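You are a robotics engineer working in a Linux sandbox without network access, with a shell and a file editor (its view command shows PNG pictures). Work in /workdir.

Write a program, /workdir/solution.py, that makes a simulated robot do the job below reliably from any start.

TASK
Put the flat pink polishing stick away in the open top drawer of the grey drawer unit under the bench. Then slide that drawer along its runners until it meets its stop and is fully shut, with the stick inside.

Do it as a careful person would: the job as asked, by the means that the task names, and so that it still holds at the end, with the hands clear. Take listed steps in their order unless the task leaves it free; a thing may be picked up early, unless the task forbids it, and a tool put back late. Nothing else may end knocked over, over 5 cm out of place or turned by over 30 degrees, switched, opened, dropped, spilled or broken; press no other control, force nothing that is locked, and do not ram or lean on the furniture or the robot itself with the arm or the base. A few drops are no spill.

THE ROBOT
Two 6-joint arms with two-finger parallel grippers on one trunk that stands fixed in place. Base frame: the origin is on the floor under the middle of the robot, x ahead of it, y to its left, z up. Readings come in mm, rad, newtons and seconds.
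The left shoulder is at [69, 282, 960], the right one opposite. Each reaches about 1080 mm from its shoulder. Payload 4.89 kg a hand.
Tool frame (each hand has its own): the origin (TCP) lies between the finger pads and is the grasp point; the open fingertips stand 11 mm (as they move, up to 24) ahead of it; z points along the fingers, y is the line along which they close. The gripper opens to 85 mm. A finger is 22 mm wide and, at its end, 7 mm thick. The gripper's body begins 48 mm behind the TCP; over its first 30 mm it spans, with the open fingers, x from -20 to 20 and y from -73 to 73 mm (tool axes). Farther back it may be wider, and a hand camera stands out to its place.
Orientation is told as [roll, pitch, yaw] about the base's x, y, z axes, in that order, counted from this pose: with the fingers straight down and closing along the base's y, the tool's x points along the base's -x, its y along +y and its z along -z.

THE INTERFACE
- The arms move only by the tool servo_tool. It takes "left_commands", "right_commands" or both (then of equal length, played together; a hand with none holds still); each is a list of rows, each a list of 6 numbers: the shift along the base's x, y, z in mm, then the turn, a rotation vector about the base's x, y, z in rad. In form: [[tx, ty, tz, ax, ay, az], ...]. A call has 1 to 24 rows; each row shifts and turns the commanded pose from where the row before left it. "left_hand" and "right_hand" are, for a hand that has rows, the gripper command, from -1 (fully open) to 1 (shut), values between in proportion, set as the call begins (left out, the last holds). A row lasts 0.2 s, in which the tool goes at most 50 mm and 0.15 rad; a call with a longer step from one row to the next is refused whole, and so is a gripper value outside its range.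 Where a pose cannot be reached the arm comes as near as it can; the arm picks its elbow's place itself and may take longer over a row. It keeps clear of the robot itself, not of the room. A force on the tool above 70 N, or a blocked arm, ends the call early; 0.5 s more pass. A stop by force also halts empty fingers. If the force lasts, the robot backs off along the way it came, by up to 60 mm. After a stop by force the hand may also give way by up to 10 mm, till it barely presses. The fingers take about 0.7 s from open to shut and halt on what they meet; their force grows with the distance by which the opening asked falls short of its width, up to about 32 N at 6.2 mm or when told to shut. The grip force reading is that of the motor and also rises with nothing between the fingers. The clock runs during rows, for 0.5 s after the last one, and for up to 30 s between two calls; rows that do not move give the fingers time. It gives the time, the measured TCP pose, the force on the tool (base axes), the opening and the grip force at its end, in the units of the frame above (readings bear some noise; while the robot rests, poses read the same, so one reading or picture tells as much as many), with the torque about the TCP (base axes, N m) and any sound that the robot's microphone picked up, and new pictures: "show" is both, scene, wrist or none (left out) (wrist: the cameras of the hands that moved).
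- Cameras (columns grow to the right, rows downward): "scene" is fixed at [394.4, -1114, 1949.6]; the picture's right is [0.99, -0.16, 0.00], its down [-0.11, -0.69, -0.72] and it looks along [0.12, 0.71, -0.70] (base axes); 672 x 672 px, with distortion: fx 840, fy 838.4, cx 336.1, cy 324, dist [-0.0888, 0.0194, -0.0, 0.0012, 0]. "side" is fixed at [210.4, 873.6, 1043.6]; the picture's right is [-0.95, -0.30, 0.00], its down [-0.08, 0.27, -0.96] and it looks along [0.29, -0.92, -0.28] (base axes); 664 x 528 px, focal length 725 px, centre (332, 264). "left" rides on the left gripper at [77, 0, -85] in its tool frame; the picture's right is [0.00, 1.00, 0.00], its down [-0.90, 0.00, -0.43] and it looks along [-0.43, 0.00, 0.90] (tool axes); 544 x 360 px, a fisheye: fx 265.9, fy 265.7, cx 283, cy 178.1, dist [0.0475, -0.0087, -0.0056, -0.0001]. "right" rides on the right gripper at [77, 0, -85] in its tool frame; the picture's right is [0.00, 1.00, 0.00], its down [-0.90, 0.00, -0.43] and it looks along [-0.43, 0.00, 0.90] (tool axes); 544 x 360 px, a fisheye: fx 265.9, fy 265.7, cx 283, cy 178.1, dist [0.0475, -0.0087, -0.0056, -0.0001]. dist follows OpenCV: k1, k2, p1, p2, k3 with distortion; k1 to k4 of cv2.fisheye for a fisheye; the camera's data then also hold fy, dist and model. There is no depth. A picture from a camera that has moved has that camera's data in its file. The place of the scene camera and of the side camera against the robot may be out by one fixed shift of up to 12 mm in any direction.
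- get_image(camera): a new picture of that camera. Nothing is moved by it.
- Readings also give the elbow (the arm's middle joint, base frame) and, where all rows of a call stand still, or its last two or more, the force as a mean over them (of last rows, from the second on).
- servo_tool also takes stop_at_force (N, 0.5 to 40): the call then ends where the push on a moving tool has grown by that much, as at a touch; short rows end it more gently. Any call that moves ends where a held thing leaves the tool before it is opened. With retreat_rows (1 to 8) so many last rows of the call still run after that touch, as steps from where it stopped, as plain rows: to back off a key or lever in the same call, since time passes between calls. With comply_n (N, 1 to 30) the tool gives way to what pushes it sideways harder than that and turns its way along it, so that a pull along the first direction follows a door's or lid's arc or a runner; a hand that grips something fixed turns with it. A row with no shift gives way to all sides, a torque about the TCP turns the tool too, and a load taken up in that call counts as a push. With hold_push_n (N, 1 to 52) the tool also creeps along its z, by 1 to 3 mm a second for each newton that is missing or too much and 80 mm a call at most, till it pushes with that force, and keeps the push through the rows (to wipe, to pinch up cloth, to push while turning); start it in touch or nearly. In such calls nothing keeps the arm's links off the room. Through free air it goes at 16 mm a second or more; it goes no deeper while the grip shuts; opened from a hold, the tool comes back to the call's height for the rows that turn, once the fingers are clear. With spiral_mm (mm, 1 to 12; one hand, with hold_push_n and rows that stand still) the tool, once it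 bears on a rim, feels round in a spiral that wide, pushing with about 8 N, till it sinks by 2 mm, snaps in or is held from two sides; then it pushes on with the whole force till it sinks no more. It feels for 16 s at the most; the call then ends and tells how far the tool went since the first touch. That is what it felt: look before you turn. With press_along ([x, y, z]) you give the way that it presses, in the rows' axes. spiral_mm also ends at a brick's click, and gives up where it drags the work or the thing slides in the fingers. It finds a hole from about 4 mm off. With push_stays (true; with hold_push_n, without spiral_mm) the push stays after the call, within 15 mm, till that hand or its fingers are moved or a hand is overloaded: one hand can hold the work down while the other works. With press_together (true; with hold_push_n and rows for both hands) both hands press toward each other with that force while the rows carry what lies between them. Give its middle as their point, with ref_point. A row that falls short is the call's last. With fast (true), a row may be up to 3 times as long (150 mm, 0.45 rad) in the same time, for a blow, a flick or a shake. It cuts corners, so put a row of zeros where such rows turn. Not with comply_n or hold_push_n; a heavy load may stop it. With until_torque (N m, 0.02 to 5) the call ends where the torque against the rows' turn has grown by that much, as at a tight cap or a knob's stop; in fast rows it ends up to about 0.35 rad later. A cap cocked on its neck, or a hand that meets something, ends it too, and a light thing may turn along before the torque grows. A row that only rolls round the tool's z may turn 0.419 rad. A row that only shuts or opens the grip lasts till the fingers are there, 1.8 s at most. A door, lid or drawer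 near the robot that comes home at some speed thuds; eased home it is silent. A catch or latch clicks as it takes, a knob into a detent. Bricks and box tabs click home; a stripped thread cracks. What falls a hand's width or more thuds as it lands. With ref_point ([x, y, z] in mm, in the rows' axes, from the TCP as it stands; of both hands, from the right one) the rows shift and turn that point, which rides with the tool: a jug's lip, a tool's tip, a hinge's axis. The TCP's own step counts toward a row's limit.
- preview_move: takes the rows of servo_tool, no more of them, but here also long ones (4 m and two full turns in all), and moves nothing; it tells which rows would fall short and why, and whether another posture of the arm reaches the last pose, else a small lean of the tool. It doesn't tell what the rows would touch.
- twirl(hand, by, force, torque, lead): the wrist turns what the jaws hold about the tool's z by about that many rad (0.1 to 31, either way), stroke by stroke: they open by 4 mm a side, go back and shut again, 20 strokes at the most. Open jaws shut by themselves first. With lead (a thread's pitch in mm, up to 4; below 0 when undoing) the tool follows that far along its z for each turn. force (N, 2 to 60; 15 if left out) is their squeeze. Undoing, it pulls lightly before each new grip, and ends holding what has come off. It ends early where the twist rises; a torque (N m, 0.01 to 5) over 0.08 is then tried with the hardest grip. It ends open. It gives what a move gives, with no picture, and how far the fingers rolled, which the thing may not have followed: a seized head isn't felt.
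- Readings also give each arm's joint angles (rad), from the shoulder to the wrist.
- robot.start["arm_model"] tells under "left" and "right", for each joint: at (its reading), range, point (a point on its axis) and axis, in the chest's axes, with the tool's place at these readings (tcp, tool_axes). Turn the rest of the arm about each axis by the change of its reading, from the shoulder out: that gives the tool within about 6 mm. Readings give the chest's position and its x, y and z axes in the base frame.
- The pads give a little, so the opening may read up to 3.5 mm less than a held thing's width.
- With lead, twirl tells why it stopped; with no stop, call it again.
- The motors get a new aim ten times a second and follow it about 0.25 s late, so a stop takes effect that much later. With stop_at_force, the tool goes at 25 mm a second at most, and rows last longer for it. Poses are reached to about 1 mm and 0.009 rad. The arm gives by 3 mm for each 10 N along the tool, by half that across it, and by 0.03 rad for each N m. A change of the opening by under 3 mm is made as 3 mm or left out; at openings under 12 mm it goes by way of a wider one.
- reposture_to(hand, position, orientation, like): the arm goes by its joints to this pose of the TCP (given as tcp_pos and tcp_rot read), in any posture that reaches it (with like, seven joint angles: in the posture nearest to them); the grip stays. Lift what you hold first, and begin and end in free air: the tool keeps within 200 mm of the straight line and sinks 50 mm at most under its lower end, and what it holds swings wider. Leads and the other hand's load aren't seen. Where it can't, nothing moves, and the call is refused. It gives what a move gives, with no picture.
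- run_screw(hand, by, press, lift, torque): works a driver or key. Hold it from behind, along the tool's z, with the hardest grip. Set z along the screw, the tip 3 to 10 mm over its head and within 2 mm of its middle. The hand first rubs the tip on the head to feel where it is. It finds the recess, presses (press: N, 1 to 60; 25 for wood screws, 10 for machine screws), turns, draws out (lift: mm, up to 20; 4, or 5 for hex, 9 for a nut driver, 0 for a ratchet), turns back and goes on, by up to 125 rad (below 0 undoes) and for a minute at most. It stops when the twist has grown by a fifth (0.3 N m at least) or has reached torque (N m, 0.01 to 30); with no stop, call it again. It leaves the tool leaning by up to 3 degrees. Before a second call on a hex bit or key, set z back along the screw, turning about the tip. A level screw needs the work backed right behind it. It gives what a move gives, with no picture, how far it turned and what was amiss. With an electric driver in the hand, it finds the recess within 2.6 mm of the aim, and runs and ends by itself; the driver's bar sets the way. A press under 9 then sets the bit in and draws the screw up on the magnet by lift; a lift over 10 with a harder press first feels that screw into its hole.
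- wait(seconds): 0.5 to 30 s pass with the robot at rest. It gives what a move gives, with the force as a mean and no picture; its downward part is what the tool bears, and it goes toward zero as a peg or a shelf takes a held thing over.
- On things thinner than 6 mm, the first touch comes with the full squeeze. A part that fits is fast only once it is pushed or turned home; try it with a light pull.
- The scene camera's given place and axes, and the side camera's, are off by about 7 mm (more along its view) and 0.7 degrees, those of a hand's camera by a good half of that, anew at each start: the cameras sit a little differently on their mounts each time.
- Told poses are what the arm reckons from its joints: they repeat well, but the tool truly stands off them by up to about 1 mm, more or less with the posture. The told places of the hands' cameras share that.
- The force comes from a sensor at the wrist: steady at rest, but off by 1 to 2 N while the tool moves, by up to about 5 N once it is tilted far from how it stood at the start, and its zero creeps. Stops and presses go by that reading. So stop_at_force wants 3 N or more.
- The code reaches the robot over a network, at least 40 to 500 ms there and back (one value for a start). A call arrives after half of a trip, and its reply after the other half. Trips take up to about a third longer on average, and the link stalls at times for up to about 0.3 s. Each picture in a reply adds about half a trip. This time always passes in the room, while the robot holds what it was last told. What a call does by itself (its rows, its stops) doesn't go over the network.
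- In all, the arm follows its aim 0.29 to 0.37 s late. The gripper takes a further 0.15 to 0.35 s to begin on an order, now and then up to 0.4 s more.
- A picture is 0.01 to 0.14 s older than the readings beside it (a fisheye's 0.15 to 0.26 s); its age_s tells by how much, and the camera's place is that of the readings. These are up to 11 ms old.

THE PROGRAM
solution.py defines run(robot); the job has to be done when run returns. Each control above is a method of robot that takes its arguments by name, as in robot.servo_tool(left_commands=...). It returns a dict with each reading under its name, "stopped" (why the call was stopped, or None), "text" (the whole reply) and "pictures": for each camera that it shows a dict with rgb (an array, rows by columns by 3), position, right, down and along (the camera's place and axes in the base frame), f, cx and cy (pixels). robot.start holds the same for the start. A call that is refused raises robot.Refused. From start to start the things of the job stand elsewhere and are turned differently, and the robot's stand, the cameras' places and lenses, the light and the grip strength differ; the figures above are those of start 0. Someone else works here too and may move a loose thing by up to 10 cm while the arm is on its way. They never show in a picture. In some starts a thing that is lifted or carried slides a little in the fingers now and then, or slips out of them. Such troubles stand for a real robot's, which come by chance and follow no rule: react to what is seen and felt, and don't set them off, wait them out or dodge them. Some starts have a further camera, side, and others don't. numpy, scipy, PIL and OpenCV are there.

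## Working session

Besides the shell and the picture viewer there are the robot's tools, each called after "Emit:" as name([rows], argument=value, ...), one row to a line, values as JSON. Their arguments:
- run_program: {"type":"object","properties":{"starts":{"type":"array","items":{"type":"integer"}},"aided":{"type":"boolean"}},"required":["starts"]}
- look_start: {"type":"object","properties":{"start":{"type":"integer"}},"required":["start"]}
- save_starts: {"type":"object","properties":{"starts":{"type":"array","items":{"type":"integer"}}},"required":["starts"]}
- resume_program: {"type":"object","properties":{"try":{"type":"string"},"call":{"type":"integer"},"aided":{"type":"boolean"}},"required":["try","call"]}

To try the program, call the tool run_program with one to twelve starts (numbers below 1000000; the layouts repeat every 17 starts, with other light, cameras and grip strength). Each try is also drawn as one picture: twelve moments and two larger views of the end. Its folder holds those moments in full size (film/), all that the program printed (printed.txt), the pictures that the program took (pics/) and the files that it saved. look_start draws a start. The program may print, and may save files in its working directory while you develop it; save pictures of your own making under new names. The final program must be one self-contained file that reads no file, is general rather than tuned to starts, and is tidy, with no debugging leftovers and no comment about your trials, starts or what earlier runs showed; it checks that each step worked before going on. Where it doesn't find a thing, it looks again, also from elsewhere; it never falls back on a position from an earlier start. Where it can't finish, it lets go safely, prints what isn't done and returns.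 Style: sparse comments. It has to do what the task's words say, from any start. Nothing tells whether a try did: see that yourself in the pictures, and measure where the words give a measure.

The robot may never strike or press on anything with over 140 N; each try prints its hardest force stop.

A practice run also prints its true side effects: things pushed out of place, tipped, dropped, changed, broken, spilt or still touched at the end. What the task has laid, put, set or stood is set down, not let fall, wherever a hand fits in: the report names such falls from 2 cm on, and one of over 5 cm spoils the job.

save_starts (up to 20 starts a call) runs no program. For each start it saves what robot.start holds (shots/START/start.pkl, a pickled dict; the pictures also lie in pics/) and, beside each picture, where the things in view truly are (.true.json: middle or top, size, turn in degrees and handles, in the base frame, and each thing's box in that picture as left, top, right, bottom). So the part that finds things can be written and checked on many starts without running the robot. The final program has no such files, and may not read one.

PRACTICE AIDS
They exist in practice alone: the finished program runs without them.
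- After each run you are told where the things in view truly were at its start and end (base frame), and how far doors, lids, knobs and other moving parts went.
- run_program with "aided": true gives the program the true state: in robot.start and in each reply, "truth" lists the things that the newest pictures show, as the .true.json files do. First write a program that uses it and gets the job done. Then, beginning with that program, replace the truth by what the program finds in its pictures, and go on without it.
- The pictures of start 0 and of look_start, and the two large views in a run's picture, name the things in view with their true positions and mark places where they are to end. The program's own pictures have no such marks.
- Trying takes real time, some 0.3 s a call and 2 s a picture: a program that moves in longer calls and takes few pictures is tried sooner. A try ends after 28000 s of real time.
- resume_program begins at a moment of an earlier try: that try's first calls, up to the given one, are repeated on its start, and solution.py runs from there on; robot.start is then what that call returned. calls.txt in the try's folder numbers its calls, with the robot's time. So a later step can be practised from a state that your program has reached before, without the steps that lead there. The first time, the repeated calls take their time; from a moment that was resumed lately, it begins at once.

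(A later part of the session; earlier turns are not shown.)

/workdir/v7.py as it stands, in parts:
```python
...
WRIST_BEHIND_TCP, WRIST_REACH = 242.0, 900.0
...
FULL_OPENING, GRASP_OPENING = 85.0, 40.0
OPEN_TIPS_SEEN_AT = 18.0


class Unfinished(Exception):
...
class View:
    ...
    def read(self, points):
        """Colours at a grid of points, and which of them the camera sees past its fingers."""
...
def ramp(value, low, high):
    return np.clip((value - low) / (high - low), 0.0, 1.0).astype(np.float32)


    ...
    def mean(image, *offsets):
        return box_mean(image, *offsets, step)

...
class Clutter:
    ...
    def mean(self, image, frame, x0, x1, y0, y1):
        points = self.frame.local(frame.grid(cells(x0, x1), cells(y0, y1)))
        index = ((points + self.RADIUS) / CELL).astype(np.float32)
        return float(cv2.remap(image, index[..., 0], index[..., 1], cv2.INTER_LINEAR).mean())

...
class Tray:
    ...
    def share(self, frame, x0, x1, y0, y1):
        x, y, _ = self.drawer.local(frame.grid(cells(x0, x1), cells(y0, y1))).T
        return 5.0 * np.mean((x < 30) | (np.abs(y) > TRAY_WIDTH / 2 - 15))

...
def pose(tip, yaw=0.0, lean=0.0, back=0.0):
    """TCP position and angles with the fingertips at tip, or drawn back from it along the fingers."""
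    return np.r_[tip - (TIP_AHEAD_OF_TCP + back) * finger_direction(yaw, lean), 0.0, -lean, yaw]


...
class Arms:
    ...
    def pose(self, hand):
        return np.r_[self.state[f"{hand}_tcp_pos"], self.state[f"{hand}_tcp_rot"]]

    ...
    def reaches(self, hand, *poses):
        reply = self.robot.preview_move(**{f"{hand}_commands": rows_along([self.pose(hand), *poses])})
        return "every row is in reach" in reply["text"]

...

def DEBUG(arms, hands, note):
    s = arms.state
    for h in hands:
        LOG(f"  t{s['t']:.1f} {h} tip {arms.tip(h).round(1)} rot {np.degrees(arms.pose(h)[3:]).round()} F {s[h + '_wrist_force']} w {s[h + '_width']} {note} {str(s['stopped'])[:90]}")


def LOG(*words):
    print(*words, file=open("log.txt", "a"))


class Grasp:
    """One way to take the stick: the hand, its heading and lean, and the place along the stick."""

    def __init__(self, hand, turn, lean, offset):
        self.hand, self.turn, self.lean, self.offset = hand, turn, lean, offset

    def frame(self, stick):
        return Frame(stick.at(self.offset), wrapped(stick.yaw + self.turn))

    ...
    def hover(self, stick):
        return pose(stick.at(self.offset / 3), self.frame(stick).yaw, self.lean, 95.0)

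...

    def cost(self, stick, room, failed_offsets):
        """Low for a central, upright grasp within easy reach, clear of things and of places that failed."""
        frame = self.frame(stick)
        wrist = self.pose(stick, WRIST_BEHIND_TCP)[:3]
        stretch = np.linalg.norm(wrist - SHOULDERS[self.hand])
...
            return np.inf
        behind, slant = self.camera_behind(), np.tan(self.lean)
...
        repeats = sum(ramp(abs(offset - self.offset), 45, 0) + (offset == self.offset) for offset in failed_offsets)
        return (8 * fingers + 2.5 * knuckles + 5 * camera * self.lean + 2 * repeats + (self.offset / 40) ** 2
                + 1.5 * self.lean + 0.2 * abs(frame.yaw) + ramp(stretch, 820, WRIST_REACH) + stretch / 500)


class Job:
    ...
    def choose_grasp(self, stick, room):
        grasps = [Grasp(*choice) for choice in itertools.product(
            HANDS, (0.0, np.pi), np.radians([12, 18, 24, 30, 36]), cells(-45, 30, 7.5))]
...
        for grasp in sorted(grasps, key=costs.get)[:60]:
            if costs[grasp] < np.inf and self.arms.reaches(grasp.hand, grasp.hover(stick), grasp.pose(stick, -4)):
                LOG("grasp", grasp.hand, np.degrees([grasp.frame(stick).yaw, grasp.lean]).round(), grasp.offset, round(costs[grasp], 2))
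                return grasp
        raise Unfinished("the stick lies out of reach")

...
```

Emit:
run_program(starts=[1,16,2,3,8,10,11,13,14,15], aided=true)

```text
start 1: the program ran to its end; ended at 234 s after 87 calls; force stops 0; side effects: none; picture: runs/013_start1/film.png
truly, at the start (base frame, mm): polishing stick middle [784.0, -141.0, 756.0], turned -84.0 degrees; top drawer unit drawer inside top [763.0, 40.0, 490.0], turned -90.0 degrees; top drawer unit drawer middle [703.0, 40.0, 503.0], slid to 300.0 (shut 0.0, open 455.0); press ram middle [1030.0, -250.0, 919.0], slid to -0.0 (shut 0.0, open 42.0); leaf sprig middle [830.0, -587.0, 771.0], turned -100.0 degrees; creased face half middle [853.0, -591.0, 780.0], turned -100.0 degrees; creased face half middle [917.0, -551.0, 780.0], turned 110.0 degrees; unglued toy peach middle [853.0, -591.0, 763.0], turned -100.0 degrees; sample box middle [885.0, 220.0, 784.0], turned -90.0 degrees; unglued toy peach middle [917.0, -551.0, 763.0], turned 110.0 degrees; leaf sprig middle [939.0, -543.0, 771.0], turned 110.0 degrees; shallow steel tray middle [878.0, -612.0, 765.0], turned -95.0 degrees; cardboard liner middle [878.0, -612.0, 753.0], turned -95.0 degrees; press lever middle [1093.0, -297.0, 987.0], turned to -0.0 degrees (shut 0.0, open 105.0); toy peach middle [819.0, -656.0, 771.0], turned -110.0 degrees; creased face half middle [879.0, -663.0, 780.0], turned -30.0 degrees
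truly, at the end (base frame, mm): polishing stick middle [934.0, 43.0, 496.0], turned 180.0 degrees; top drawer unit drawer middle [1003.0, 40.0, 503.0], slid to -0.0 (shut 0.0, open 455.0)
truly, parts that move: top drawer unit drawer slides from 0 (shut) to 455 (open) mm: 300 at the start, -0 to 300 on the way, -0 at the end; press ram slides from 0 (shut) to 42 (open) mm: -0 at the start, -0 to -0 on the way, -0 at the end; press lever turns from 0 (shut) to 105 (open) degrees: -0 at the start, -0 to -0 on the way, -0 at the end; kitchen scale tare button slides from 0 (shut) to 2 (open) mm: -0 at the start, -0 to -0 on the way, -0 at the end; ink pad lid turns from 0 (shut) to 180 (open) degrees: 180 at the start, 180 to 180 on the way, 180 at the end; middle drawer unit drawer slides from 0 (shut) to 455 (open) mm: 0 at the start, 0 to 0 on the way, 0 at the end
layout 1 ('drop', 3, 1.0)
Looking again: the stick slipped out.
The stick is in the drawer and the drawer is shut.

start 16: the program ran to its end; ended at 782 s after 289 calls; force stops 0; side effects: none; picture: runs/013_start16/film.png
truly, at the start (base frame, mm): polishing stick middle [891.0, -168.0, 756.0], turned -85.0 degrees; top drawer unit drawer inside top [763.0, 90.0, 490.0], turned -90.0 degrees; top drawer unit drawer middle [703.0, 90.0, 503.0], slid to 300.0 (shut 0.0, open 455.0); sample box middle [885.0, 270.0, 784.0], turned -90.0 degrees; press ram middle [1030.0, -200.0, 919.0], slid to -0.0 (shut 0.0, open 42.0); leaf sprig middle [830.0, -537.0, 771.0], turned -100.0 degrees; creased face half middle [853.0, -541.0, 780.0], turned -100.0 degrees; creased face half middle [917.0, -501.0, 780.0], turned 110.0 degrees; unglued toy peach middle [853.0, -541.0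, 763.0], turned -100.0 degrees; unglued toy peach middle [917.0, -501.0, 763.0], turned 110.0 degrees; leaf sprig middle [939.0, -493.0, 771.0], turned 110.0 degrees; press lever middle [1093.0, -247.0, 987.0], turned to -0.0 degrees (shut 0.0, open 105.0); shallow steel tray middle [878.0, -562.0, 765.0], turned -95.0 degrees; cardboard liner middle [878.0, -562.0, 753.0], turned -95.0 degrees; toy peach middle [819.0, -606.0, 771.0], turned -110.0 degrees; kitchen scale tare button middle [1024.0, 205.0, 769.0], slid to -0.0 (shut 0.0, open 2.0)
truly, at the end (base frame, mm): polishing stick middle [1014.0, 126.0, 496.0], turned -58.0 degrees; top drawer unit drawer middle [1003.0, 90.0, 503.0], slid to -0.0 (shut 0.0, open 455.0)
truly, parts that move: top drawer unit drawer slides from 0 (shut) to 455 (open) mm: 300 at the start, -0 to 300 on the way, -0 at the end; press ram slides from 0 (shut) to 42 (open) mm: -0 at the start, -0 to -0 on the way, -0 at the end; press lever turns from 0 (shut) to 105 (open) degrees: -0 at the start, -0 to -0 on the way, -0 at the end; kitchen scale tare button slides from 0 (shut) to 2 (open) mm: -0 at the start, -0 to -0 on the way, -0 at the end; ink pad lid turns from 0 (shut) to 180 (open) degrees: 180 at the start, 180 to 180 on the way, 180 at the end; middle drawer unit drawer slides from 0 (shut) to 455 (open) mm: 0 at the start, 0 to 0 on the way, 0 at the end
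layout 16 ('drop', 4, 0.5)
Looking again: the stick slipped out.
Looking again: the hand met something on its way.
Looking again: the hand met something on its way.
Looking again: a finger came down on something.
Looking again: the hand met something on its way.
Looking again: the hand met something on its way.
Looking again: the hand met something on its way.
Looking again: the hand met something on its way.
The stick fell into the drawer and was not laid down again (no attempt at the stick worked).
The stick is in the drawer and the drawer is shut.

start 2: the program ran to its end; ended at 231 s after 87 calls; force stops 0; side effects: none; picture: runs/013_start2/film.png
truly, at the start (base frame, mm): polishing stick middle [744.0, -141.0, 756.0], turned 156.0 degrees; top drawer unit drawer inside top [713.0, 140.0, 490.0], turned -90.0 degrees; top drawer unit drawer middle [653.0, 140.0, 503.0], slid to 300.0 (shut 0.0, open 455.0); sample box middle [835.0, 320.0, 784.0], turned -90.0 degrees; kitchen scale tare button middle [974.0, 255.0, 769.0], slid to -0.0 (shut 0.0, open 2.0)
truly, at the end (base frame, mm): polishing stick middle [882.0, 135.0, 496.0], turned 179.0 degrees; top drawer unit drawer middle [953.0, 140.0, 503.0], slid to -0.0 (shut 0.0, open 455.0); sample box middle [835.0, 320.0, 784.0], turned -90.0 degrees
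truly, parts that move: top drawer unit drawer slides from 0 (shut) to 455 (open) mm: 300 at the start, -0 to 300 on the way, -0 at the end; kitchen scale tare button slides from 0 (shut) to 2 (open) mm: -0 at the start, -0 to -0 on the way, -0 at the end; press ram slides from 0 (shut) to 42 (open) mm: -0 at the start, -0 to -0 on the way, -0 at the end; press lever turns from 0 (shut) to 105 (open) degrees: -0 at the start, -0 to -0 on the way, -0 at the end; ink pad lid turns from 0 (shut) to 180 (open) degrees: 180 at the start, 180 to 180 on the way, 180 at the end; middle drawer unit drawer slides from 0 (shut) to 455 (open) mm: 0 at the start, 0 to 0 on the way, 0 at the end
layout 2 ('drop', 3, 0.8)
Looking again: the stick slipped out.
The stick is in the drawer and the drawer is shut.

start 3: the program ran to its end; ended at 235 s after 89 calls; force stops 0; side effects: none; picture: runs/013_start3/film.png
truly, at the start (base frame, mm): polishing stick middle [892.0, -37.0, 756.0], turned 123.0 degrees; top drawer unit drawer inside top [713.0, 90.0, 490.0], turned -90.0 degrees; top drawer unit drawer middle [653.0, 90.0, 503.0], slid to 300.0 (shut 0.0, open 455.0); sample box middle [835.0, 270.0, 784.0], turned -90.0 degrees; press ram middle [980.0, -200.0, 919.0], slid to -0.0 (shut 0.0, open 42.0); kitchen scale tare button middle [974.0, 205.0, 769.0], slid to -0.0 (shut 0.0, open 2.0)
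truly, at the end (base frame, mm): polishing stick middle [939.0, 87.0, 496.0], turned 180.0 degrees; top drawer unit drawer middle [953.0, 90.0, 503.0], slid to -0.0 (shut 0.0, open 455.0); sample box middle [835.0, 270.0, 784.0], turned -90.0 degrees
truly, parts that move: top drawer unit drawer slides from 0 (shut) to 455 (open) mm: 300 at the start, 0 to 300 on the way, -0 at the end; press ram slides from 0 (shut) to 42 (open) mm: -0 at the start, -0 to -0 on the way, -0 at the end; kitchen scale tare button slides from 0 (shut) to 2 (open) mm: -0 at the start, -0 to -0 on the way, -0 at the end; press lever turns from 0 (shut) to 105 (open) degrees: -0 at the start, -0 to -0 on the way, -0 at the end; ink pad lid turns from 0 (shut) to 180 (open) degrees: 180 at the start, 180 to 180 on the way, 180 at the end; middle drawer unit drawer slides from 0 (shut) to 455 (open) mm: 0 at the start, 0 to 0 on the way, 0 at the end
layout 3 ('drop', 4, 0.6)
Looking again: the stick slipped out.
The stick is in the drawer and the drawer is shut.

start 8: the program ran to its end; ended at 250 s after 90 calls; force stops 0; side effects: none; picture: runs/013_start8/film.png
truly, at the start (base frame, mm): polishing stick middle [908.0, 6.0, 756.0], turned -93.0 degrees; top drawer unit drawer inside top [763.0, 140.0, 490.0], turned -90.0 degrees; top drawer unit drawer middle [703.0, 140.0, 503.0], slid to 300.0 (shut 0.0, open 455.0); sample box middle [885.0, 320.0, 784.0], turned -90.0 degrees
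truly, at the end (base frame, mm): polishing stick middle [937.0, 140.0, 496.0], turned -180.0 degrees; top drawer unit drawer middle [1003.0, 140.0, 503.0], slid to -0.0 (shut 0.0, open 455.0)
truly, parts that move: top drawer unit drawer slides from 0 (shut) to 455 (open) mm: 300 at the start, -0 to 300 on the way, -0 at the end; press ram slides from 0 (shut) to 42 (open) mm: -0 at the start, -0 to -0 on the way, -0 at the end; press lever turns from 0 (shut) to 105 (open) degrees: -0 at the start, -0 to -0 on the way, -0 at the end; kitchen scale tare button slides from 0 (shut) to 2 (open) mm: -0 at the start, -0 to -0 on the way, -0 at the end; ink pad lid turns from 0 (shut) to 180 (open) degrees: 180 at the start, 180 to 180 on the way, 180 at the end; middle drawer unit drawer slides from 0 (shut) to 455 (open) mm: 0 at the start, 0 to 0 on the way, 0 at the end
layout 8 ('drop', 5, 1.0)
Looking again: the stick slipped out.
The stick is in the drawer and the drawer is shut.

start 10: the program ran to its end; ended at 241 s after 90 calls; force stops 0; side effects: none; picture: runs/013_start10/film.png
truly, at the start (base frame, mm): polishing stick middle [866.0, -25.0, 756.0], turned -137.0 degrees; top drawer unit drawer inside top [763.0, 40.0, 490.0], turned -90.0 degrees; top drawer unit drawer middle [703.0, 40.0, 503.0], slid to 300.0 (shut 0.0, open 455.0); sample box middle [885.0, 220.0, 784.0], turned -90.0 degrees; press ram middle [1030.0, -250.0, 919.0], slid to -0.0 (shut 0.0, open 42.0); press lever middle [1093.0, -297.0, 987.0], turned to -0.0 degrees (shut 0.0, open 105.0); leaf sprig middle [830.0, -587.0, 771.0], turned -100.0 degrees; creased face half middle [917.0, -551.0, 780.0], turned 110.0 degrees; creased face half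 middle [853.0, -591.0, 780.0], turned -100.0 degrees; unglued toy peach middle [917.0, -551.0, 763.0], turned 110.0 degrees; leaf sprig middle [939.0, -543.0, 771.0], turned 110.0 degrees; unglued toy peach middle [853.0, -591.0, 763.0], turned -100.0 degrees; kitchen scale tare button middle [1024.0, 155.0, 769.0], slid to -0.0 (shut 0.0, open 2.0)
truly, at the end (base frame, mm): polishing stick middle [933.0, 38.0, 496.0], turned 180.0 degrees; top drawer unit drawer middle [1003.0, 40.0, 503.0], slid to -0.0 (shut 0.0, open 455.0)
truly, parts that move: top drawer unit drawer slides from 0 (shut) to 455 (open) mm: 300 at the start, -0 to 300 on the way, -0 at the end; press ram slides from 0 (shut) to 42 (open) mm: -0 at the start, -0 to -0 on the way, -0 at the end; press lever turns from 0 (shut) to 105 (open) degrees: -0 at the start, -0 to -0 on the way, -0 at the end; kitchen scale tare button slides from 0 (shut) to 2 (open) mm: -0 at the start, -0 to -0 on the way, -0 at the end; ink pad lid turns from 0 (shut) to 180 (open) degrees: 180 at the start, 180 to 180 on the way, 180 at the end; middle drawer unit drawer slides from 0 (shut) to 455 (open) mm: 0 at the start, 0 to 0 on the way, 0 at the end
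layout 10 ('drop', 4, 1.0)
Looking again: the stick slipped out.
The stick is in the drawer and the drawer is shut.

start 11: the program ran to its end; ended at 232 s after 93 calls; force stops 0; side effects: none; picture: runs/013_start11/film.png
truly, at the start (base frame, mm): polishing stick middle [865.0, -98.0, 756.0], turned -15.0 degrees; top drawer unit drawer inside top [713.0, 90.0, 490.0], turned -90.0 degrees; top drawer unit drawer middle [653.0, 90.0, 503.0], slid to 300.0 (shut 0.0, open 455.0); sample box middle [835.0, 270.0, 784.0], turned -90.0 degrees; kitchen scale tare button middle [974.0, 205.0, 769.0], slid to -0.0 (shut 0.0, open 2.0)
truly, at the end (base frame, mm): polishing stick middle [918.0, 91.0, 496.0], turned 0.0 degrees; top drawer unit drawer middle [953.0, 90.0, 503.0], slid to -0.0 (shut 0.0, open 455.0); sample box middle [835.0, 270.0, 784.0], turned -90.0 degrees
truly, parts that move: top drawer unit drawer slides from 0 (shut) to 455 (open) mm: 300 at the start, 0 to 300 on the way, -0 at the end; kitchen scale tare button slides from 0 (shut) to 2 (open) mm: -0 at the start, -0 to -0 on the way, -0 at the end; press ram slides from 0 (shut) to 42 (open) mm: -0 at the start, -0 to -0 on the way, -0 at the end; press lever turns from 0 (shut) to 105 (open) degrees: -0 at the start, -0 to -0 on the way, -0 at the end; ink pad lid turns from 0 (shut) to 180 (open) degrees: 180 at the start, 180 to 180 on the way, 180 at the end; middle drawer unit drawer slides from 0 (shut) to 455 (open) mm: 0 at the start, 0 to 0 on the way, 0 at the end
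layout 11 ('drop', 3, 0.45)
Looking again: the stick slipped out.
The stick is in the drawer and the drawer is shut.

start 13: the program ran to its end; ended at 278 s after 91 calls; force stops 0; side effects: none; picture: runs/013_start13/film.png
truly, at the start (base frame, mm): polishing stick middle [852.0, 61.0, 756.0], turned 105.0 degrees; top drawer unit drawer inside top [763.0, 140.0, 490.0], turned -90.0 degrees; top drawer unit drawer middle [703.0, 140.0, 503.0], slid to 300.0 (shut 0.0, open 455.0); sample box middle [885.0, 320.0, 784.0], turned -90.0 degrees; press ram middle [1030.0, -150.0, 919.0], slid to -0.0 (shut 0.0, open 42.0); press lever middle [1093.0, -197.0, 987.0], turned to -0.0 degrees (shut 0.0, open 105.0)
truly, at the end (base frame, mm): polishing stick middle [953.0, 134.0, 496.0], turned 180.0 degrees; top drawer unit drawer middle [1003.0, 140.0, 503.0], slid to -0.0 (shut 0.0, open 455.0)
truly, parts that move: top drawer unit drawer slides from 0 (shut) to 455 (open) mm: 300 at the start, 0 to 300 on the way, -0 at the end; press ram slides from 0 (shut) to 42 (open) mm: -0 at the start, -0 to -0 on the way, -0 at the end; press lever turns from 0 (shut) to 105 (open) degrees: -0 at the start, -0 to -0 on the way, -0 at the end; kitchen scale tare button slides from 0 (shut) to 2 (open) mm: -0 at the start, -0 to -0 on the way, -0 at the end; ink pad lid turns from 0 (shut) to 180 (open) degrees: 180 at the start, 180 to 180 on the way, 180 at the end; middle drawer unit drawer slides from 0 (shut) to 455 (open) mm: 0 at the start, 0 to 0 on the way, 0 at the end
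layout 13 ('drop', 4, 0.35)
Looking again: the stick slipped out.
The stick is in the drawer and the drawer is shut.

start 14: the program ran to its end; ended at 197 s after 70 calls; force stops 0; side effects: polishing stick was dropped, not set down; picture: runs/013_start14/film.png
truly, at the start (base frame, mm): polishing stick middle [808.0, -213.0, 756.0], turned 20.0 degrees; top drawer unit drawer inside top [713.0, 90.0, 490.0], turned -90.0 degrees; top drawer unit drawer middle [653.0, 90.0, 503.0], slid to 300.0 (shut 0.0, open 455.0); sample box middle [835.0, 270.0, 784.0], turned -90.0 degrees; press ram middle [980.0, -200.0, 919.0], slid to -0.0 (shut 0.0, open 42.0); leaf sprig middle [780.0, -537.0, 771.0], turned -100.0 degrees; creased face half middle [803.0, -541.0, 780.0], turned -100.0 degrees; creased face half middle [867.0, -501.0, 780.0], turned 110.0 degrees; unglued toy peach middle [803.0, -541.0, 763.0], turned -100.0 degrees; unglued toy peach middle [867.0, -501.0, 763.0], turned 110.0 degrees; leaf sprig middle [889.0, -493.0, 771.0], turned 110.0 degrees; press lever middle [1043.0, -247.0, 987.0], turned to -0.0 degrees (shut 0.0, open 105.0); shallow steel tray middle [828.0, -562.0, 765.0], turned -95.0 degrees; cardboard liner middle [828.0, -562.0, 753.0], turned -95.0 degrees; toy peach middle [769.0, -606.0, 771.0], turned -110.0 degrees; creased face half middle [829.0, -613.0, 780.0], turned -30.0 degrees
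truly, at the end (base frame, mm): polishing stick middle [842.0, 59.0, 503.0], turned -85.0 degrees; top drawer unit drawer middle [953.0, 90.0, 503.0], slid to -0.0 (shut 0.0, open 455.0); sample box middle [835.0, 270.0, 784.0], turned -90.0 degrees
truly, parts that move: top drawer unit drawer slides from 0 (shut) to 455 (open) mm: 300 at the start, 0 to 300 on the way, -0 at the end; press ram slides from 0 (shut) to 42 (open) mm: -0 at the start, -0 to -0 on the way, -0 at the end; press lever turns from 0 (shut) to 105 (open) degrees: -0 at the start, -0 to -0 on the way, -0 at the end; kitchen scale tare button slides from 0 (shut) to 2 (open) mm: -0 at the start, -0 to -0 on the way, -0 at the end; ink pad lid turns from 0 (shut) to 180 (open) degrees: 180 at the start, 180 to 180 on the way, 180 at the end; middle drawer unit drawer slides from 0 (shut) to 455 (open) mm: 0 at the start, 0 to 0 on the way, 0 at the end
layout 14 ('drop', 3, 1.0)
Looking again: the stick slipped out.
The stick fell into the drawer and was not laid down again (the stick does not lie flat).
The stick is in the drawer and the drawer is shut.

start 15: the program ran to its end; ended at 249 s after 95 calls; force stops 0; side effects: none; picture: runs/013_start15/film.png
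truly, at the start (base frame, mm): polishing stick middle [836.0, -32.0, 756.0], turned 81.0 degrees; top drawer unit drawer inside top [763.0, 90.0, 490.0], turned -90.0 degrees; top drawer unit drawer middle [703.0, 90.0, 503.0], slid to 300.0 (shut 0.0, open 455.0); sample box middle [885.0, 270.0, 784.0], turned -90.0 degrees; kitchen scale tare button middle [1024.0, 205.0, 769.0], slid to -0.0 (shut 0.0, open 2.0)
truly, at the end (base frame, mm): polishing stick middle [946.0, 94.0, 496.0], turned 0.0 degrees; top drawer unit drawer middle [1003.0, 90.0, 503.0], slid to -0.0 (shut 0.0, open 455.0)
truly, parts that move: top drawer unit drawer slides from 0 (shut) to 455 (open) mm: 300 at the start, -0 to 300 on the way, -0 at the end; kitchen scale tare button slides from 0 (shut) to 2 (open) mm: -0 at the start, -0 to -0 on the way, -0 at the end; press ram slides from 0 (shut) to 42 (open) mm: -0 at the start, -0 to -0 on the way, -0 at the end; press lever turns from 0 (shut) to 105 (open) degrees: -0 at the start, -0 to -0 on the way, -0 at the end; ink pad lid turns from 0 (shut) to 180 (open) degrees: 180 at the start, 180 to 180 on the way, 180 at the end; middle drawer unit drawer slides from 0 (shut) to 455 (open) mm: 0 at the start, 0 to 0 on the way, 0 at the end
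layout 15 ('drop', 4, 0.3)
Looking again: the stick slipped out.
The stick is in the drawer and the drawer is shut.
```

```bash
cd /workdir && cp v7.py solution.py && for d in runs/013_start*; do echo "$d: $(grep -v '^  t\|^cand\|^hover\|^pink' $d/log.txt | sed 's/array//g; s/  */ /g' | cut -c1-62 | tr '\n' '|' | cut -c1-520)"; done
```

```text
runs/013_start1: drawer [496.9 45.15 750. ] 0.0 236.0|grasp right [96. 12.] 15.0 3.57|FAULT drop at [603. 45. 839.]|drawer [502.04476635 42.64526828 750. ] 0.0 234.0|in drawer [(0.84, ([604., 25., 490.]), 204), (0.87, ([604., 23|grasp left [24. 12.] -45.0 3.5|push 12 17.7|push 22 17.7|
runs/013_start10: drawer [500.65 41.7 750. ] 0.0 236.0|grasp right [44. 18.] 0.0 3.28|FAULT drop at [606. 41. 838.]|drawer [504.63874264 38.21660177 750. ] 0.0 230.0|in drawer [(0.9, ([615., 42., 490.]), 180), (0.89, ([613., 44.|grasp left [ 0. 12.] -45.0 3.2|push 12 19.2|push 22 19.2|
runs/013_start11: drawer [456.5 88.85 750. ] 0.0 244.0|grasp right [-16. 12.] 7.5 3.3|FAULT drop at [785. -15. 839.]|drawer [458.26428274 91.95575644 750. ] 0.0 244.0|grasp right [-8. 12.] 22.5 3.5|push 12 1.5|push 22 1.4|
runs/013_start13: drawer [501.85 132.5 750. ] 0.0 246.0|grasp left [-76. 18.] -7.5 3.27|FAULT drop at [618. 133. 771.]|drawer [502.83380179 133.10963396 750. ] 0.0 246.0|in drawer [(0.82, ([629., 131., 490.]), 180), (0.83, ([627., 1|grasp left [-4. 12.] -30.0 2.45|push 12 4.8|push 22 4.8|
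runs/013_start14: drawer [450.4 86.75 750. ] 0.0 248.0|grasp right [20. 12.] -15.0 2.41|FAULT drop at [568. 87. 839.]|drawer [454.18184234 88.30793339 750. ] 0.0 248.0|in drawer []|push 12 1.7|push 22 1.7|
runs/013_start15: drawer [497.4 93.9 750. ] 0.0 244.0|grasp right [80. 12.] 22.5 3.61|FAULT drop at [612. 94. 781.]|drawer [499.29897236 93.30235631 750. ] 0.0 238.0|in drawer [(0.9, ([617., 175., 490.]), 28), (0.85, ([618., 173|grasp left [28. 12.] 30.0 2.46|push 12 16.4|push 22 16.4|
runs/013_start16: drawer [497.25 81.8 750. ] 0.0 234.0|grasp right [-88. 12.] -45.0 5.1|FAULT drop at [696. 82. 838.]|drawer [497.57639606 89.19987087 750. ] 0.0 232.0|in drawer [(0.81, ([717., 131., 490.]), 304), (0.77, ([718., 1|grasp left [-56. 36.] -22.5 14.62|drawer [497.78144258 87.19805551 750. ] 0.0 236.0|in drawer [(0.79, ([716., 131., 490.]), 300), (0.82, ([717., 1|grasp left [-60. 36.] -37.5 20.51|drawer [497.1208446 88.84961995 750. ] 0.0 236.0|in drawer [(0.81, ([714., 130., 490.]), 300), (0.86, ([715., 1|grasp left [-6
runs/013_start2: drawer [445.25 131.35 750. ] 0.0 248.0|grasp right [-24. 12.] 30.0 2.73|FAULT drop at [601. 132. 839.]|drawer [448.42355042 134.09613064 750. ] 0.0 248.0|in drawer [(0.82, ([564., 244., 490.]), 168), (0.89, ([564., 2|grasp left [-12. 12.] -45.0 7.71|push 12 7.3|push 22 7.2|
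runs/013_start3: drawer [452.7 86.05 750. ] 0.0 244.0|grasp left [-56. 24.] -30.0 4.35|FAULT drop at [643. 85. 837.]|drawer [452.63418749 87.55079265 750. ] 0.0 246.0|in drawer [(0.84, ([636., 89., 490.]), 188), (0.81, ([634., 90|grasp left [ 8. 12.] 0.0 1.66|push 12 5.3|push 22 5.3|
runs/013_start8: drawer [495.15 138.05 750. ] 0.0 246.0|grasp right [84. 30.] 15.0 3.96|FAULT drop at [612. 139. 647.]|drawer [498.75642716 139.99284705 750. ] 0.0 246.0|in drawer [(0.83, ([614., 180., 490.]), 156), (0.96, ([615., 1|grasp left [-28. 12.] -30.0 2.51|push 12 8.1|push 22 8.1|
```

```bash
cd /workdir && python - <<'EOF'
s=open('v7.py').read()
def rep(a,b):
    global s
    assert s.count(a)==1,a
    s=s.replace(a,b)
rep('''        repeats = sum(ramp(abs(offset - self.offset), 45, 0) + (offset == self.offset) for offset in failed_offsets)
''','')
rep('''    def cost(self, stick, room, failed_offsets):
        """Low for a central, upright grasp within easy reach, clear of things and of places that failed."""
''','''    def cost(self, stick, room):
        """Low for a central, upright grasp within easy reach and clear of things."""
''')
rep('''        return (8 * fingers + 2.5 * knuckles + 5 * camera * self.lean + 2 * repeats + (self.offset / 40) ** 2
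                + 1.5 * self.lean + 0.2 * abs(frame.yaw) + ramp(stretch, 820, WRIST_REACH) + stretch / 500)
''','''        return (8 * fingers + 2.5 * knuckles + 5 * camera * self.lean + (self.offset / 40) ** 2 + 1.5 * self.lean
                + 0.2 * abs(frame.yaw) + ramp(stretch, 820, WRIST_REACH) + stretch / 500)
''')
rep('''        costs = {grasp: grasp.cost(stick, room, self.failed_offsets) for grasp in grasps}
        for grasp in sorted(grasps, key=costs.get)[:60]:
            if costs[grasp] < np.inf and self.arms.reaches(grasp.hand, grasp.hover(stick), grasp.pose(stick, -4)):
''','''        costs = {}
        for grasp in grasps:
            cost = grasp.cost(stick, room)
            if cost < WORST_GRASP_COST:
                apart = np.abs(np.array(self.failed_offsets) - grasp.offset)
                costs[grasp] = cost + 2 * np.sum(ramp(apart, 45, 0) + (apart == 0))
        for grasp in sorted(costs, key=costs.get)[:60]:
            if self.arms.reaches(grasp.hand, grasp.hover(stick), grasp.pose(stick, -4)):
''')
rep('return 5.0 * np.mean(','return 8.0 * np.mean(')
rep('''OPEN_TIPS_SEEN_AT = 18.0
''','''OPEN_TIPS_SEEN_AT = 18.0
WORST_GRASP_COST = 15.0
''')
rep('"the stick lies out of reach"','"no hand can get at the stick"')
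open('v8.py','w').write(s)
EOF
cat > mkfinal.py <<'EOF'
import re,sys
s=open(sys.argv[1]).read()
a=s.index('def DEBUG('); b=s.index('class Grasp')
s=s[:a]+s[b:]
s=''.join(l for l in s.splitlines(True) if not re.match(r'\s*(DEBUG|LOG)\(',l))
open('solution.py','w').write(s)
EOF
python mkfinal.py v8.py && python -c "import solution" && (python -m pyflakes solution.py 2>&1 | head -3); awk 'length>120{print FILENAME": "FNR": "length}' solution.py; sed -n '/^class Tray/,$p' solution.py
```

```text
python3.13: No module named pyflakes
solution.py: 174: 127
class Tray:
    """The room that the drawer's walls and the bench above it leave to a hand."""

    def __init__(self, drawer, bench):
        self.drawer, self.bench = drawer, bench

    def share(self, frame, x0, x1, y0, y1):
        x, y, _ = self.drawer.local(frame.grid(cells(x0, x1), cells(y0, y1))).T
        return 8.0 * np.mean((x < 30) | (np.abs(y) > TRAY_WIDTH / 2 - 15))

    def admits(self, wrist):
        return self.bench.local(wrist)[0] < -110


def wrapped(angle):
    return (angle + np.pi) % (2 * np.pi) - np.pi


def finger_direction(yaw, lean):
    return np.array([np.sin(lean) * np.cos(yaw), np.sin(lean) * np.sin(yaw), -np.cos(lean)])


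def pose(tip, yaw=0.0, lean=0.0, back=0.0):
    """TCP position and angles with the fingertips at tip, or drawn back from it along the fingers."""
    return np.r_[tip - (TIP_AHEAD_OF_TCP + back) * finger_direction(yaw, lean), 0.0, -lean, yaw]


def raised(start, height):
    return start + np.r_[height * UP, 0.0, 0.0, 0.0]


def rows_along(path):
    path = np.asarray(path)
    turns = Rotation.from_euler("xyz", path[:, 3:])
    return np.hstack([np.diff(path[:, :3], axis=0), (turns[1:] * turns[:-1].inv()).as_rotvec()]).tolist()


class Arms:
    """The robot's two arms, moved by poses."""

    def __init__(self, robot):
        self.robot = robot
        self.state = robot.start
        self.mount_errors = {}

    def pose(self, hand):
        return np.r_[self.state[f"{hand}_tcp_pos"], self.state[f"{hand}_tcp_rot"]]

    def tip(self, hand):
        now = self.pose(hand)
        return now[:3] + TIP_AHEAD_OF_TCP * finger_direction(now[5], -now[4])

    def opening(self, hand):
        return self.state[f"{hand}_width"]

    def reaches(self, hand, *poses):
        reply = self.robot.preview_move(**{f"{hand}_commands": rows_along([self.pose(hand), *poses])})
        return "every row is in reach" in reply["text"]

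    def move(self, goals, step=35.0, touch=None):
        """Move the hands straight to their goals. Returns why they stopped early, or None."""
        starts = {hand: self.pose(hand) for hand in goals}
        ways = [goals[hand] - starts[hand] for hand in goals]
        count = int(max(max(np.linalg.norm(way[:3]) / step, np.abs(way[3:]).sum() / 0.12) for way in ways)) + 1
        rows = {hand: rows_along(np.linspace(starts[hand], goals[hand], count + 1)) for hand in goals}
        guard = {"stop_at_force": touch} if touch else {}
        for first in range(0, count, 24):
            commands = {f"{hand}_commands": rows[hand][first:first + 24] for hand in goals}
            self.state = self.robot.servo_tool(**commands, **guard)
            if self.state["stopped"]:
                return self.state["stopped"]
        return None

    def grip(self, hand, opening):
        command = {f"{hand}_commands": [[0.0] * 6], f"{hand}_hand": 1.0 - 2.0 * opening / FULL_OPENING}
        self.state = self.robot.servo_tool(**command)

    def look(self, *hands):
        """A view from each of these hands, taken once they have come to rest."""
        self.state = self.robot.servo_tool(**{f"{hand}_commands": [[0.0] * 6] * 2 for hand in hands}, show="wrist")
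        views = [View(self.state["pictures"][hand], self.opening(hand)) for hand in hands]
        for hand, view in zip(hands, views):
            view.correct(self.mount_errors.get(hand, np.zeros(2)))
        return views

    def calibrate(self, hand, views):
        """Measure once how the hand's camera sits, and correct these and all later views."""
        if hand not in self.mount_errors:
            self.mount_errors[hand] = mount_error(views)
            for view in views:
                view.correct(self.mount_errors[hand])


class Grasp:
    """One way to take the stick: the hand, its heading and lean, and the place along the stick."""

    def __init__(self, hand, turn, lean, offset):
        self.hand, self.turn, self.lean, self.offset = hand, turn, lean, offset

    def frame(self, stick):
        return Frame(stick.at(self.offset), wrapped(stick.yaw + self.turn))

    def pose(self, stick, back=0.0):
        frame = self.frame(stick)
        return pose(frame.at(0, 0, FINGER_WIDTH / 2 * np.sin(self.lean)), frame.yaw, self.lean, back)

    def hover(self, stick):
        return pose(stick.at(self.offset / 3), self.frame(stick).yaw, self.lean, 95.0)

    def camera_behind(self):
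        return 121.0 * np.sin(self.lean) + 80.0 * np.cos(self.lean)

    def cost(self, stick, room):
        """Low for a central, upright grasp within easy reach and clear of things."""
        frame = self.frame(stick)
        wrist = self.pose(stick, WRIST_BEHIND_TCP)[:3]
        stretch = np.linalg.norm(wrist - SHOULDERS[self.hand])
        if abs(frame.yaw) > np.radians(125) or stretch > WRIST_REACH or not room.admits(wrist):
            return np.inf
        behind, slant = self.camera_behind(), np.tan(self.lean)
        fingers = sum(room.share(frame, -16 - 20 * slant, 16, *side) for side in ((23, 47), (-47, -23)))
        knuckles = sum(room.share(frame, -20 - 60 * slant, 16 - 30 * slant, *side) for side in ((47, 67), (-67, -47)))
        camera = room.share(frame, -behind - 22, -behind + 22, -22, 22)
        return (8 * fingers + 2.5 * knuckles + 5 * camera * self.lean + (self.offset / 40) ** 2 + 1.5 * self.lean
                + 0.2 * abs(frame.yaw) + ramp(stretch, 820, WRIST_REACH) + stretch / 500)


class Job:
    def __init__(self, robot):
        self.arms = Arms(robot)
        self.drawer = self.bench = None
        self.carrying = None
        self.trail = []
        self.failed_offsets = []
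        self.lifted = False
        self.grip_height = 0.0

    def go(self, goals, step=35.0, touch=None):
        if self.arms.move(goals, step, touch):
            raise Retry("the hand met something on its way")
        if any(np.linalg.norm(self.arms.pose(hand)[:3] - goals[hand][:3]) > 12 for hand in goals):
            raise Retry("a move fell short")

    def mark(self, hand):
        """Note the hand's pose as a point on the way back."""
        self.trail.append((hand, self.arms.pose(hand)))

    def enter(self, hand, goal, step=20.0, touch=None):
        self.mark(hand)
        self.go({hand: goal}, step, touch)

    def back_out(self, keep=0):
        while len(self.trail) > keep:
            hand, goal = self.trail.pop()
            self.arms.move({hand: goal}, 15)

    def withdraw(self):
        """Set down what is held, leave by the way the hand came, and rise above the bench."""
        if self.carrying:
            if self.holding(self.carrying):
                over_bench = self.bench.local(self.arms.tip(self.carrying))[0] > 0
                self.set_down(self.carrying, BENCH_HEIGHT + (0.0 if over_bench else TRAY_FLOOR))
            self.carrying = None
        self.back_out()
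        for hand in HANDS:
            missing = BENCH_HEIGHT + 150 - self.arms.tip(hand)[2]
            if missing > 10:
                self.arms.move({hand: raised(self.arms.pose(hand), missing)}, 5, touch=10)

    def holding(self, hand):
        return abs(self.arms.opening(hand) - STICK_WIDTH) < 5

    def park(self, *hands):
        self.go({hand: np.array([520.0, SHOULDERS[hand][1] * 1.12, 1020.0, 0.0, 0.0, 0.0]) for hand in hands})

    def locate_drawer(self):
        for x, y, z in ((590, 90, 1000), (650, 90, 1060), (520, 90, 1060), (590, 250, 1060), (590, -100, 1060)):
            self.arms.move({"left": pose(np.array([x, y + 150.0, z])), "right": pose(np.array([x, y - 150.0, z]))})
            views = self.arms.look(*HANDS)
            self.drawer = find_drawer(views)
            edge = self.drawer and find_bench_edge(views, self.drawer)
            if edge:
                self.bench = Frame(self.drawer.at(edge), self.drawer.yaw)
                return
        raise Unfinished("the open drawer was not found")

    def survey(self, shift, height):
        """The stick on the bench and the clutter around it, from three views with each hand; or None."""
        views = {hand: [] for hand in HANDS}
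        lanes = {"left": 90.0 + shift, "right": -190.0 + shift}
        for x, y in ((55, -60), (115, 0), (55, 60)):
            self.go({hand: pose(self.bench.at(x, lanes[hand] + y, height), self.bench.yaw, 0.2) for hand in HANDS})
            for hand, view in zip(HANDS, self.arms.look(*HANDS)):
                views[hand].append(view)
        best, best_score = None, 0.3
        for hand in HANDS:
            self.arms.calibrate(hand, views[hand])
            for view in views[hand]:
                for score, stick in stick_candidates(view, self.bench.at(120, lanes[hand]), 240)[:3]:
                    clutter = Clutter(views[hand], stick.origin, self.bench)
                    standing = clutter.standing(stick)
                    score *= standing
                    if score > best_score:
                        best, best_score = (stick, clutter), score
        return best

    def search_drawer(self):
        """The views, out of three into the drawer, that show the stick."""
        hand, views = "right", []
        self.park("left")
        self.arms.grip(hand, FULL_OPENING)
        self.go({hand: pose(self.bench.at(-130, 0, 150), self.bench.yaw, 0.2)})
        for x, y, z, lean in ((-130, 0, -40, 0.2), (-150, 50, -100, 0.1), (-110, -50, -100, 0.35)):
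            self.enter(hand, pose(self.bench.at(x, y, z), self.bench.yaw, lean))
            views += self.arms.look(hand)
        self.withdraw()
        return [view for view in views if stick_in_drawer(view, self.drawer)]

    def locate_stick(self):
        """The stick's frame and the room around it; once it has been held, it may lie in the drawer."""
        views = self.search_drawer() if self.lifted else []
        if views:
            fits = [fit for view in views for fit in stick_candidates(view, self.drawer.at(190, 0, TRAY_FLOOR), 190)]
            if not fits:
                raise Unfinished("the stick does not lie flat")
            return max(fits, key=lambda fit: fit[0])[1], Tray(self.drawer, self.bench)
        for hand in HANDS:
            if self.arms.opening(hand) < FULL_OPENING - 5:
                self.arms.grip(hand, FULL_OPENING)
        for shift, height in ((0, 190), (-150, 190), (150, 190), (0, 270)):
            found = self.survey(shift, height)
            if found:
                return found
        raise Unfinished("the stick was not found")

    def choose_grasp(self, stick, room):
        grasps = [Grasp(*choice) for choice in itertools.product(
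            HANDS, (0.0, np.pi), np.radians([12, 18, 24, 30, 36]), cells(-45, 30, 7.5))]
        costs = {}
        for grasp in grasps:
            cost = grasp.cost(stick, room)
            if cost < WORST_GRASP_COST:
                apart = np.abs(np.array(self.failed_offsets) - grasp.offset)
                costs[grasp] = cost + 2 * np.sum(ramp(apart, 45, 0) + (apart == 0))
        for grasp in sorted(costs, key=costs.get)[:60]:
            if self.arms.reaches(grasp.hand, grasp.hover(stick), grasp.pose(stick, -4)):
                return grasp
        raise Unfinished("no hand can get at the stick")

    def line_up(self, grasp, stick):
        """Hover over the stick until a close look agrees with where it is thought to be."""
        hand, surveyed = grasp.hand, stick
        approach = grasp.hover(stick) + np.r_[70 * UP - 50 * self.bench.axes[:, 0], 0, 0, 0]
        below_bench = BENCH_HEIGHT - stick.origin[2]
        self.go({hand: raised(approach, below_bench)})
        self.arms.grip(hand, GRASP_OPENING)
        if below_bench:
            self.enter(hand, approach, 5, touch=6)
        for _ in range(4):
            self.enter(hand, grasp.hover(stick), 5, touch=6)
            view, = self.arms.look(hand)
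            fits = stick_candidates(view, surveyed.origin, 25, np.degrees(stick.yaw) + np.arange(-12, 13, 3))
            if not fits or fits[0][0] < 0.25:
                raise Retry("the stick is no longer where it was seen")
            last, stick = stick, trim_stick(view, fits[0][1])
            if abs(last.local(stick.origin)[1]) < 2.5 and abs(wrapped(stick.yaw - last.yaw)) < 0.05:
                break
        return stick

    def pick(self, grasp, stick):
        hand = grasp.hand
        self.failed_offsets.append(grasp.offset)
        self.enter(hand, grasp.pose(stick, 45), 5, touch=5)
        self.enter(hand, grasp.pose(stick, 14), 3, touch=4)
        self.arms.move({hand: grasp.pose(stick, -4)}, 1.5, touch=4)
        if self.arms.pose(hand)[2] > grasp.pose(stick)[2] + 6:
            raise Retry("a finger came down on something")
        self.arms.move({hand: raised(self.arms.pose(hand), 2.5)})
        self.arms.grip(hand, 0.0)
        if not self.holding(hand):
            self.arms.grip(hand, GRASP_OPENING)
            raise Retry("the fingers missed the stick")
        self.carrying, self.lifted = hand, True
        self.grip_height = self.arms.tip(hand)[2] - stick.origin[2]
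        self.failed_offsets.clear()

    def carry(self, goal, step=20.0, touch=None):
        self.go({self.carrying: goal}, step, touch)
        if not self.holding(self.carrying):
            raise Retry("the stick slipped out")

    def place(self, grasp, stick):
        hand, drawer, bench = grasp.hand, self.drawer, self.bench

        def level(frame, x, z):
            return pose(frame.at(x, 0, z), frame.yaw, grasp.lean)

        above, within = level(bench, -130, 88), level(bench, -130, FRONT_TOP + 70)
        if stick.origin[2] < BENCH_HEIGHT:
            self.carry(pose(drawer.at(150, 0, FRONT_TOP + 25), grasp.frame(stick).yaw, grasp.lean), 5, touch=6)
            self.carry(within, 5, touch=6)
        else:
            self.trail.clear()
            lifted = raised(self.arms.pose(hand), 85)
            self.carry(lifted, 12)
            depth = bench.local(lifted[:3])[0]
            if depth > 110:
                self.carry(lifted - np.r_[(depth - 100) * bench.axes[:, 0], 0, 0, 0])
            # The way leads over the bench and the drawer only, never over the floor.
            for goal in (level(bench, 60, 88), above, within):
                self.carry(goal)
        self.trail = [(hand, above)]
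        for goal in (level(drawer, 150, FRONT_TOP + 25), level(drawer, 70 + grasp.camera_behind(), TRAY_RIM)):
            self.mark(hand)
            self.carry(goal, 5, touch=6)
        self.mark(hand)
        self.set_down(hand, BENCH_HEIGHT + TRAY_FLOOR)
        self.carrying = None

    def set_down(self, hand, surface):
        """Lower the stick until it rests on the surface at this height, and let go."""
        for height, step, force in ((18, 4, 4), (-8, 1.5, 4), (-8, 1.5, 12), (-8, 1.5, 20)):
            self.arms.move({hand: raised(self.arms.pose(hand), surface + height - self.arms.tip(hand)[2])}, step, force)
            if self.arms.tip(hand)[2] < surface + self.grip_height + 5:
                break
        self.arms.grip(hand, GRASP_OPENING + 8)
        self.arms.move({hand: raised(self.arms.pose(hand), 30)}, 8)

    def attempt(self):
        """Pick the stick up and lay it in the drawer. Returns whether it is then seen there."""
        try:
            self.locate_drawer()
            stick, room = self.locate_stick()
            self.park(*HANDS)
            grasp = self.choose_grasp(stick, room)
            stick = self.line_up(grasp, stick)
            self.pick(grasp, stick)
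            self.place(grasp, stick)
            self.back_out(keep=2)
            return stick_in_drawer(*self.arms.look(grasp.hand), self.drawer)
        except Retry as reason:
            print(f"Looking again: {reason}.")
            return False
        finally:
            self.withdraw()

    def put_stick_away(self):
        try:
            if not any(self.attempt() for _ in range(8)):
                raise Unfinished("no attempt at the stick worked")
        except Unfinished as reason:
            if not (self.lifted and self.search_drawer()):
                raise
            print(f"The stick fell into the drawer and was not laid down again ({reason}).")

    def push_drawer(self):
        hand, drawer = "right", self.drawer
        travel = drawer.local(self.bench.origin)[0] + BENCH_OVERHANG

        def pushing(x, z=TRAY_RIM):
            # The hand leans back more and more, so that the wrist stays clear of the bench.
            lean = np.radians(10 + 30 * ramp(x, 0, travel - 120))
            return pose(drawer.at(x - FINGER_WIDTH / 2, 0, z), drawer.yaw, lean)

        def progress():
            return drawer.local(self.arms.tip(hand))[0] + FINGER_WIDTH / 2

        self.park("left")
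        self.arms.grip(hand, 0.0)
        self.go({hand: pushing(-35, 150)})
        self.enter(hand, pushing(-35, FRONT_TOP + 30), 30)
        self.enter(hand, pushing(-35), 5, touch=6)
        self.mark(hand)
        self.arms.move({hand: pushing(0)}, 2, touch=4)
        for x in (travel / 2 - 60, travel - 120, travel - 40):
            if self.arms.move({hand: pushing(x)}, 4, touch=30):
                break
            self.mark(hand)
        last = -np.inf
        for force in (12, 22, 32, 40):
            stopped = self.arms.move({hand: pushing(travel + 60)}, 1.2, touch=force)
            if stopped and progress() - last < 1.5 and progress() > travel - 15:
                return
            last = progress()
        raise Unfinished("the drawer did not come to its stop")

    def shut_drawer(self):
        for _ in range(3):
            try:
                return self.push_drawer()
            except Retry as reason:
                print(f"Looking again: {reason}.")
                self.withdraw()
                self.locate_drawer()
        raise Unfinished("the hand did not get to the drawer's front")


def run(robot):
    job = Job(robot)
    left_to_do = "putting the stick away and shutting the drawer"
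    try:
        job.put_stick_away()
        left_to_do = "shutting the drawer"
        job.shut_drawer()
        print("The stick is in the drawer and the drawer is shut.")
    except (Unfinished, Retry, robot.Refused) as reason:
        print(f"Not done: {left_to_do} ({reason}).")
    job.withdraw()
```

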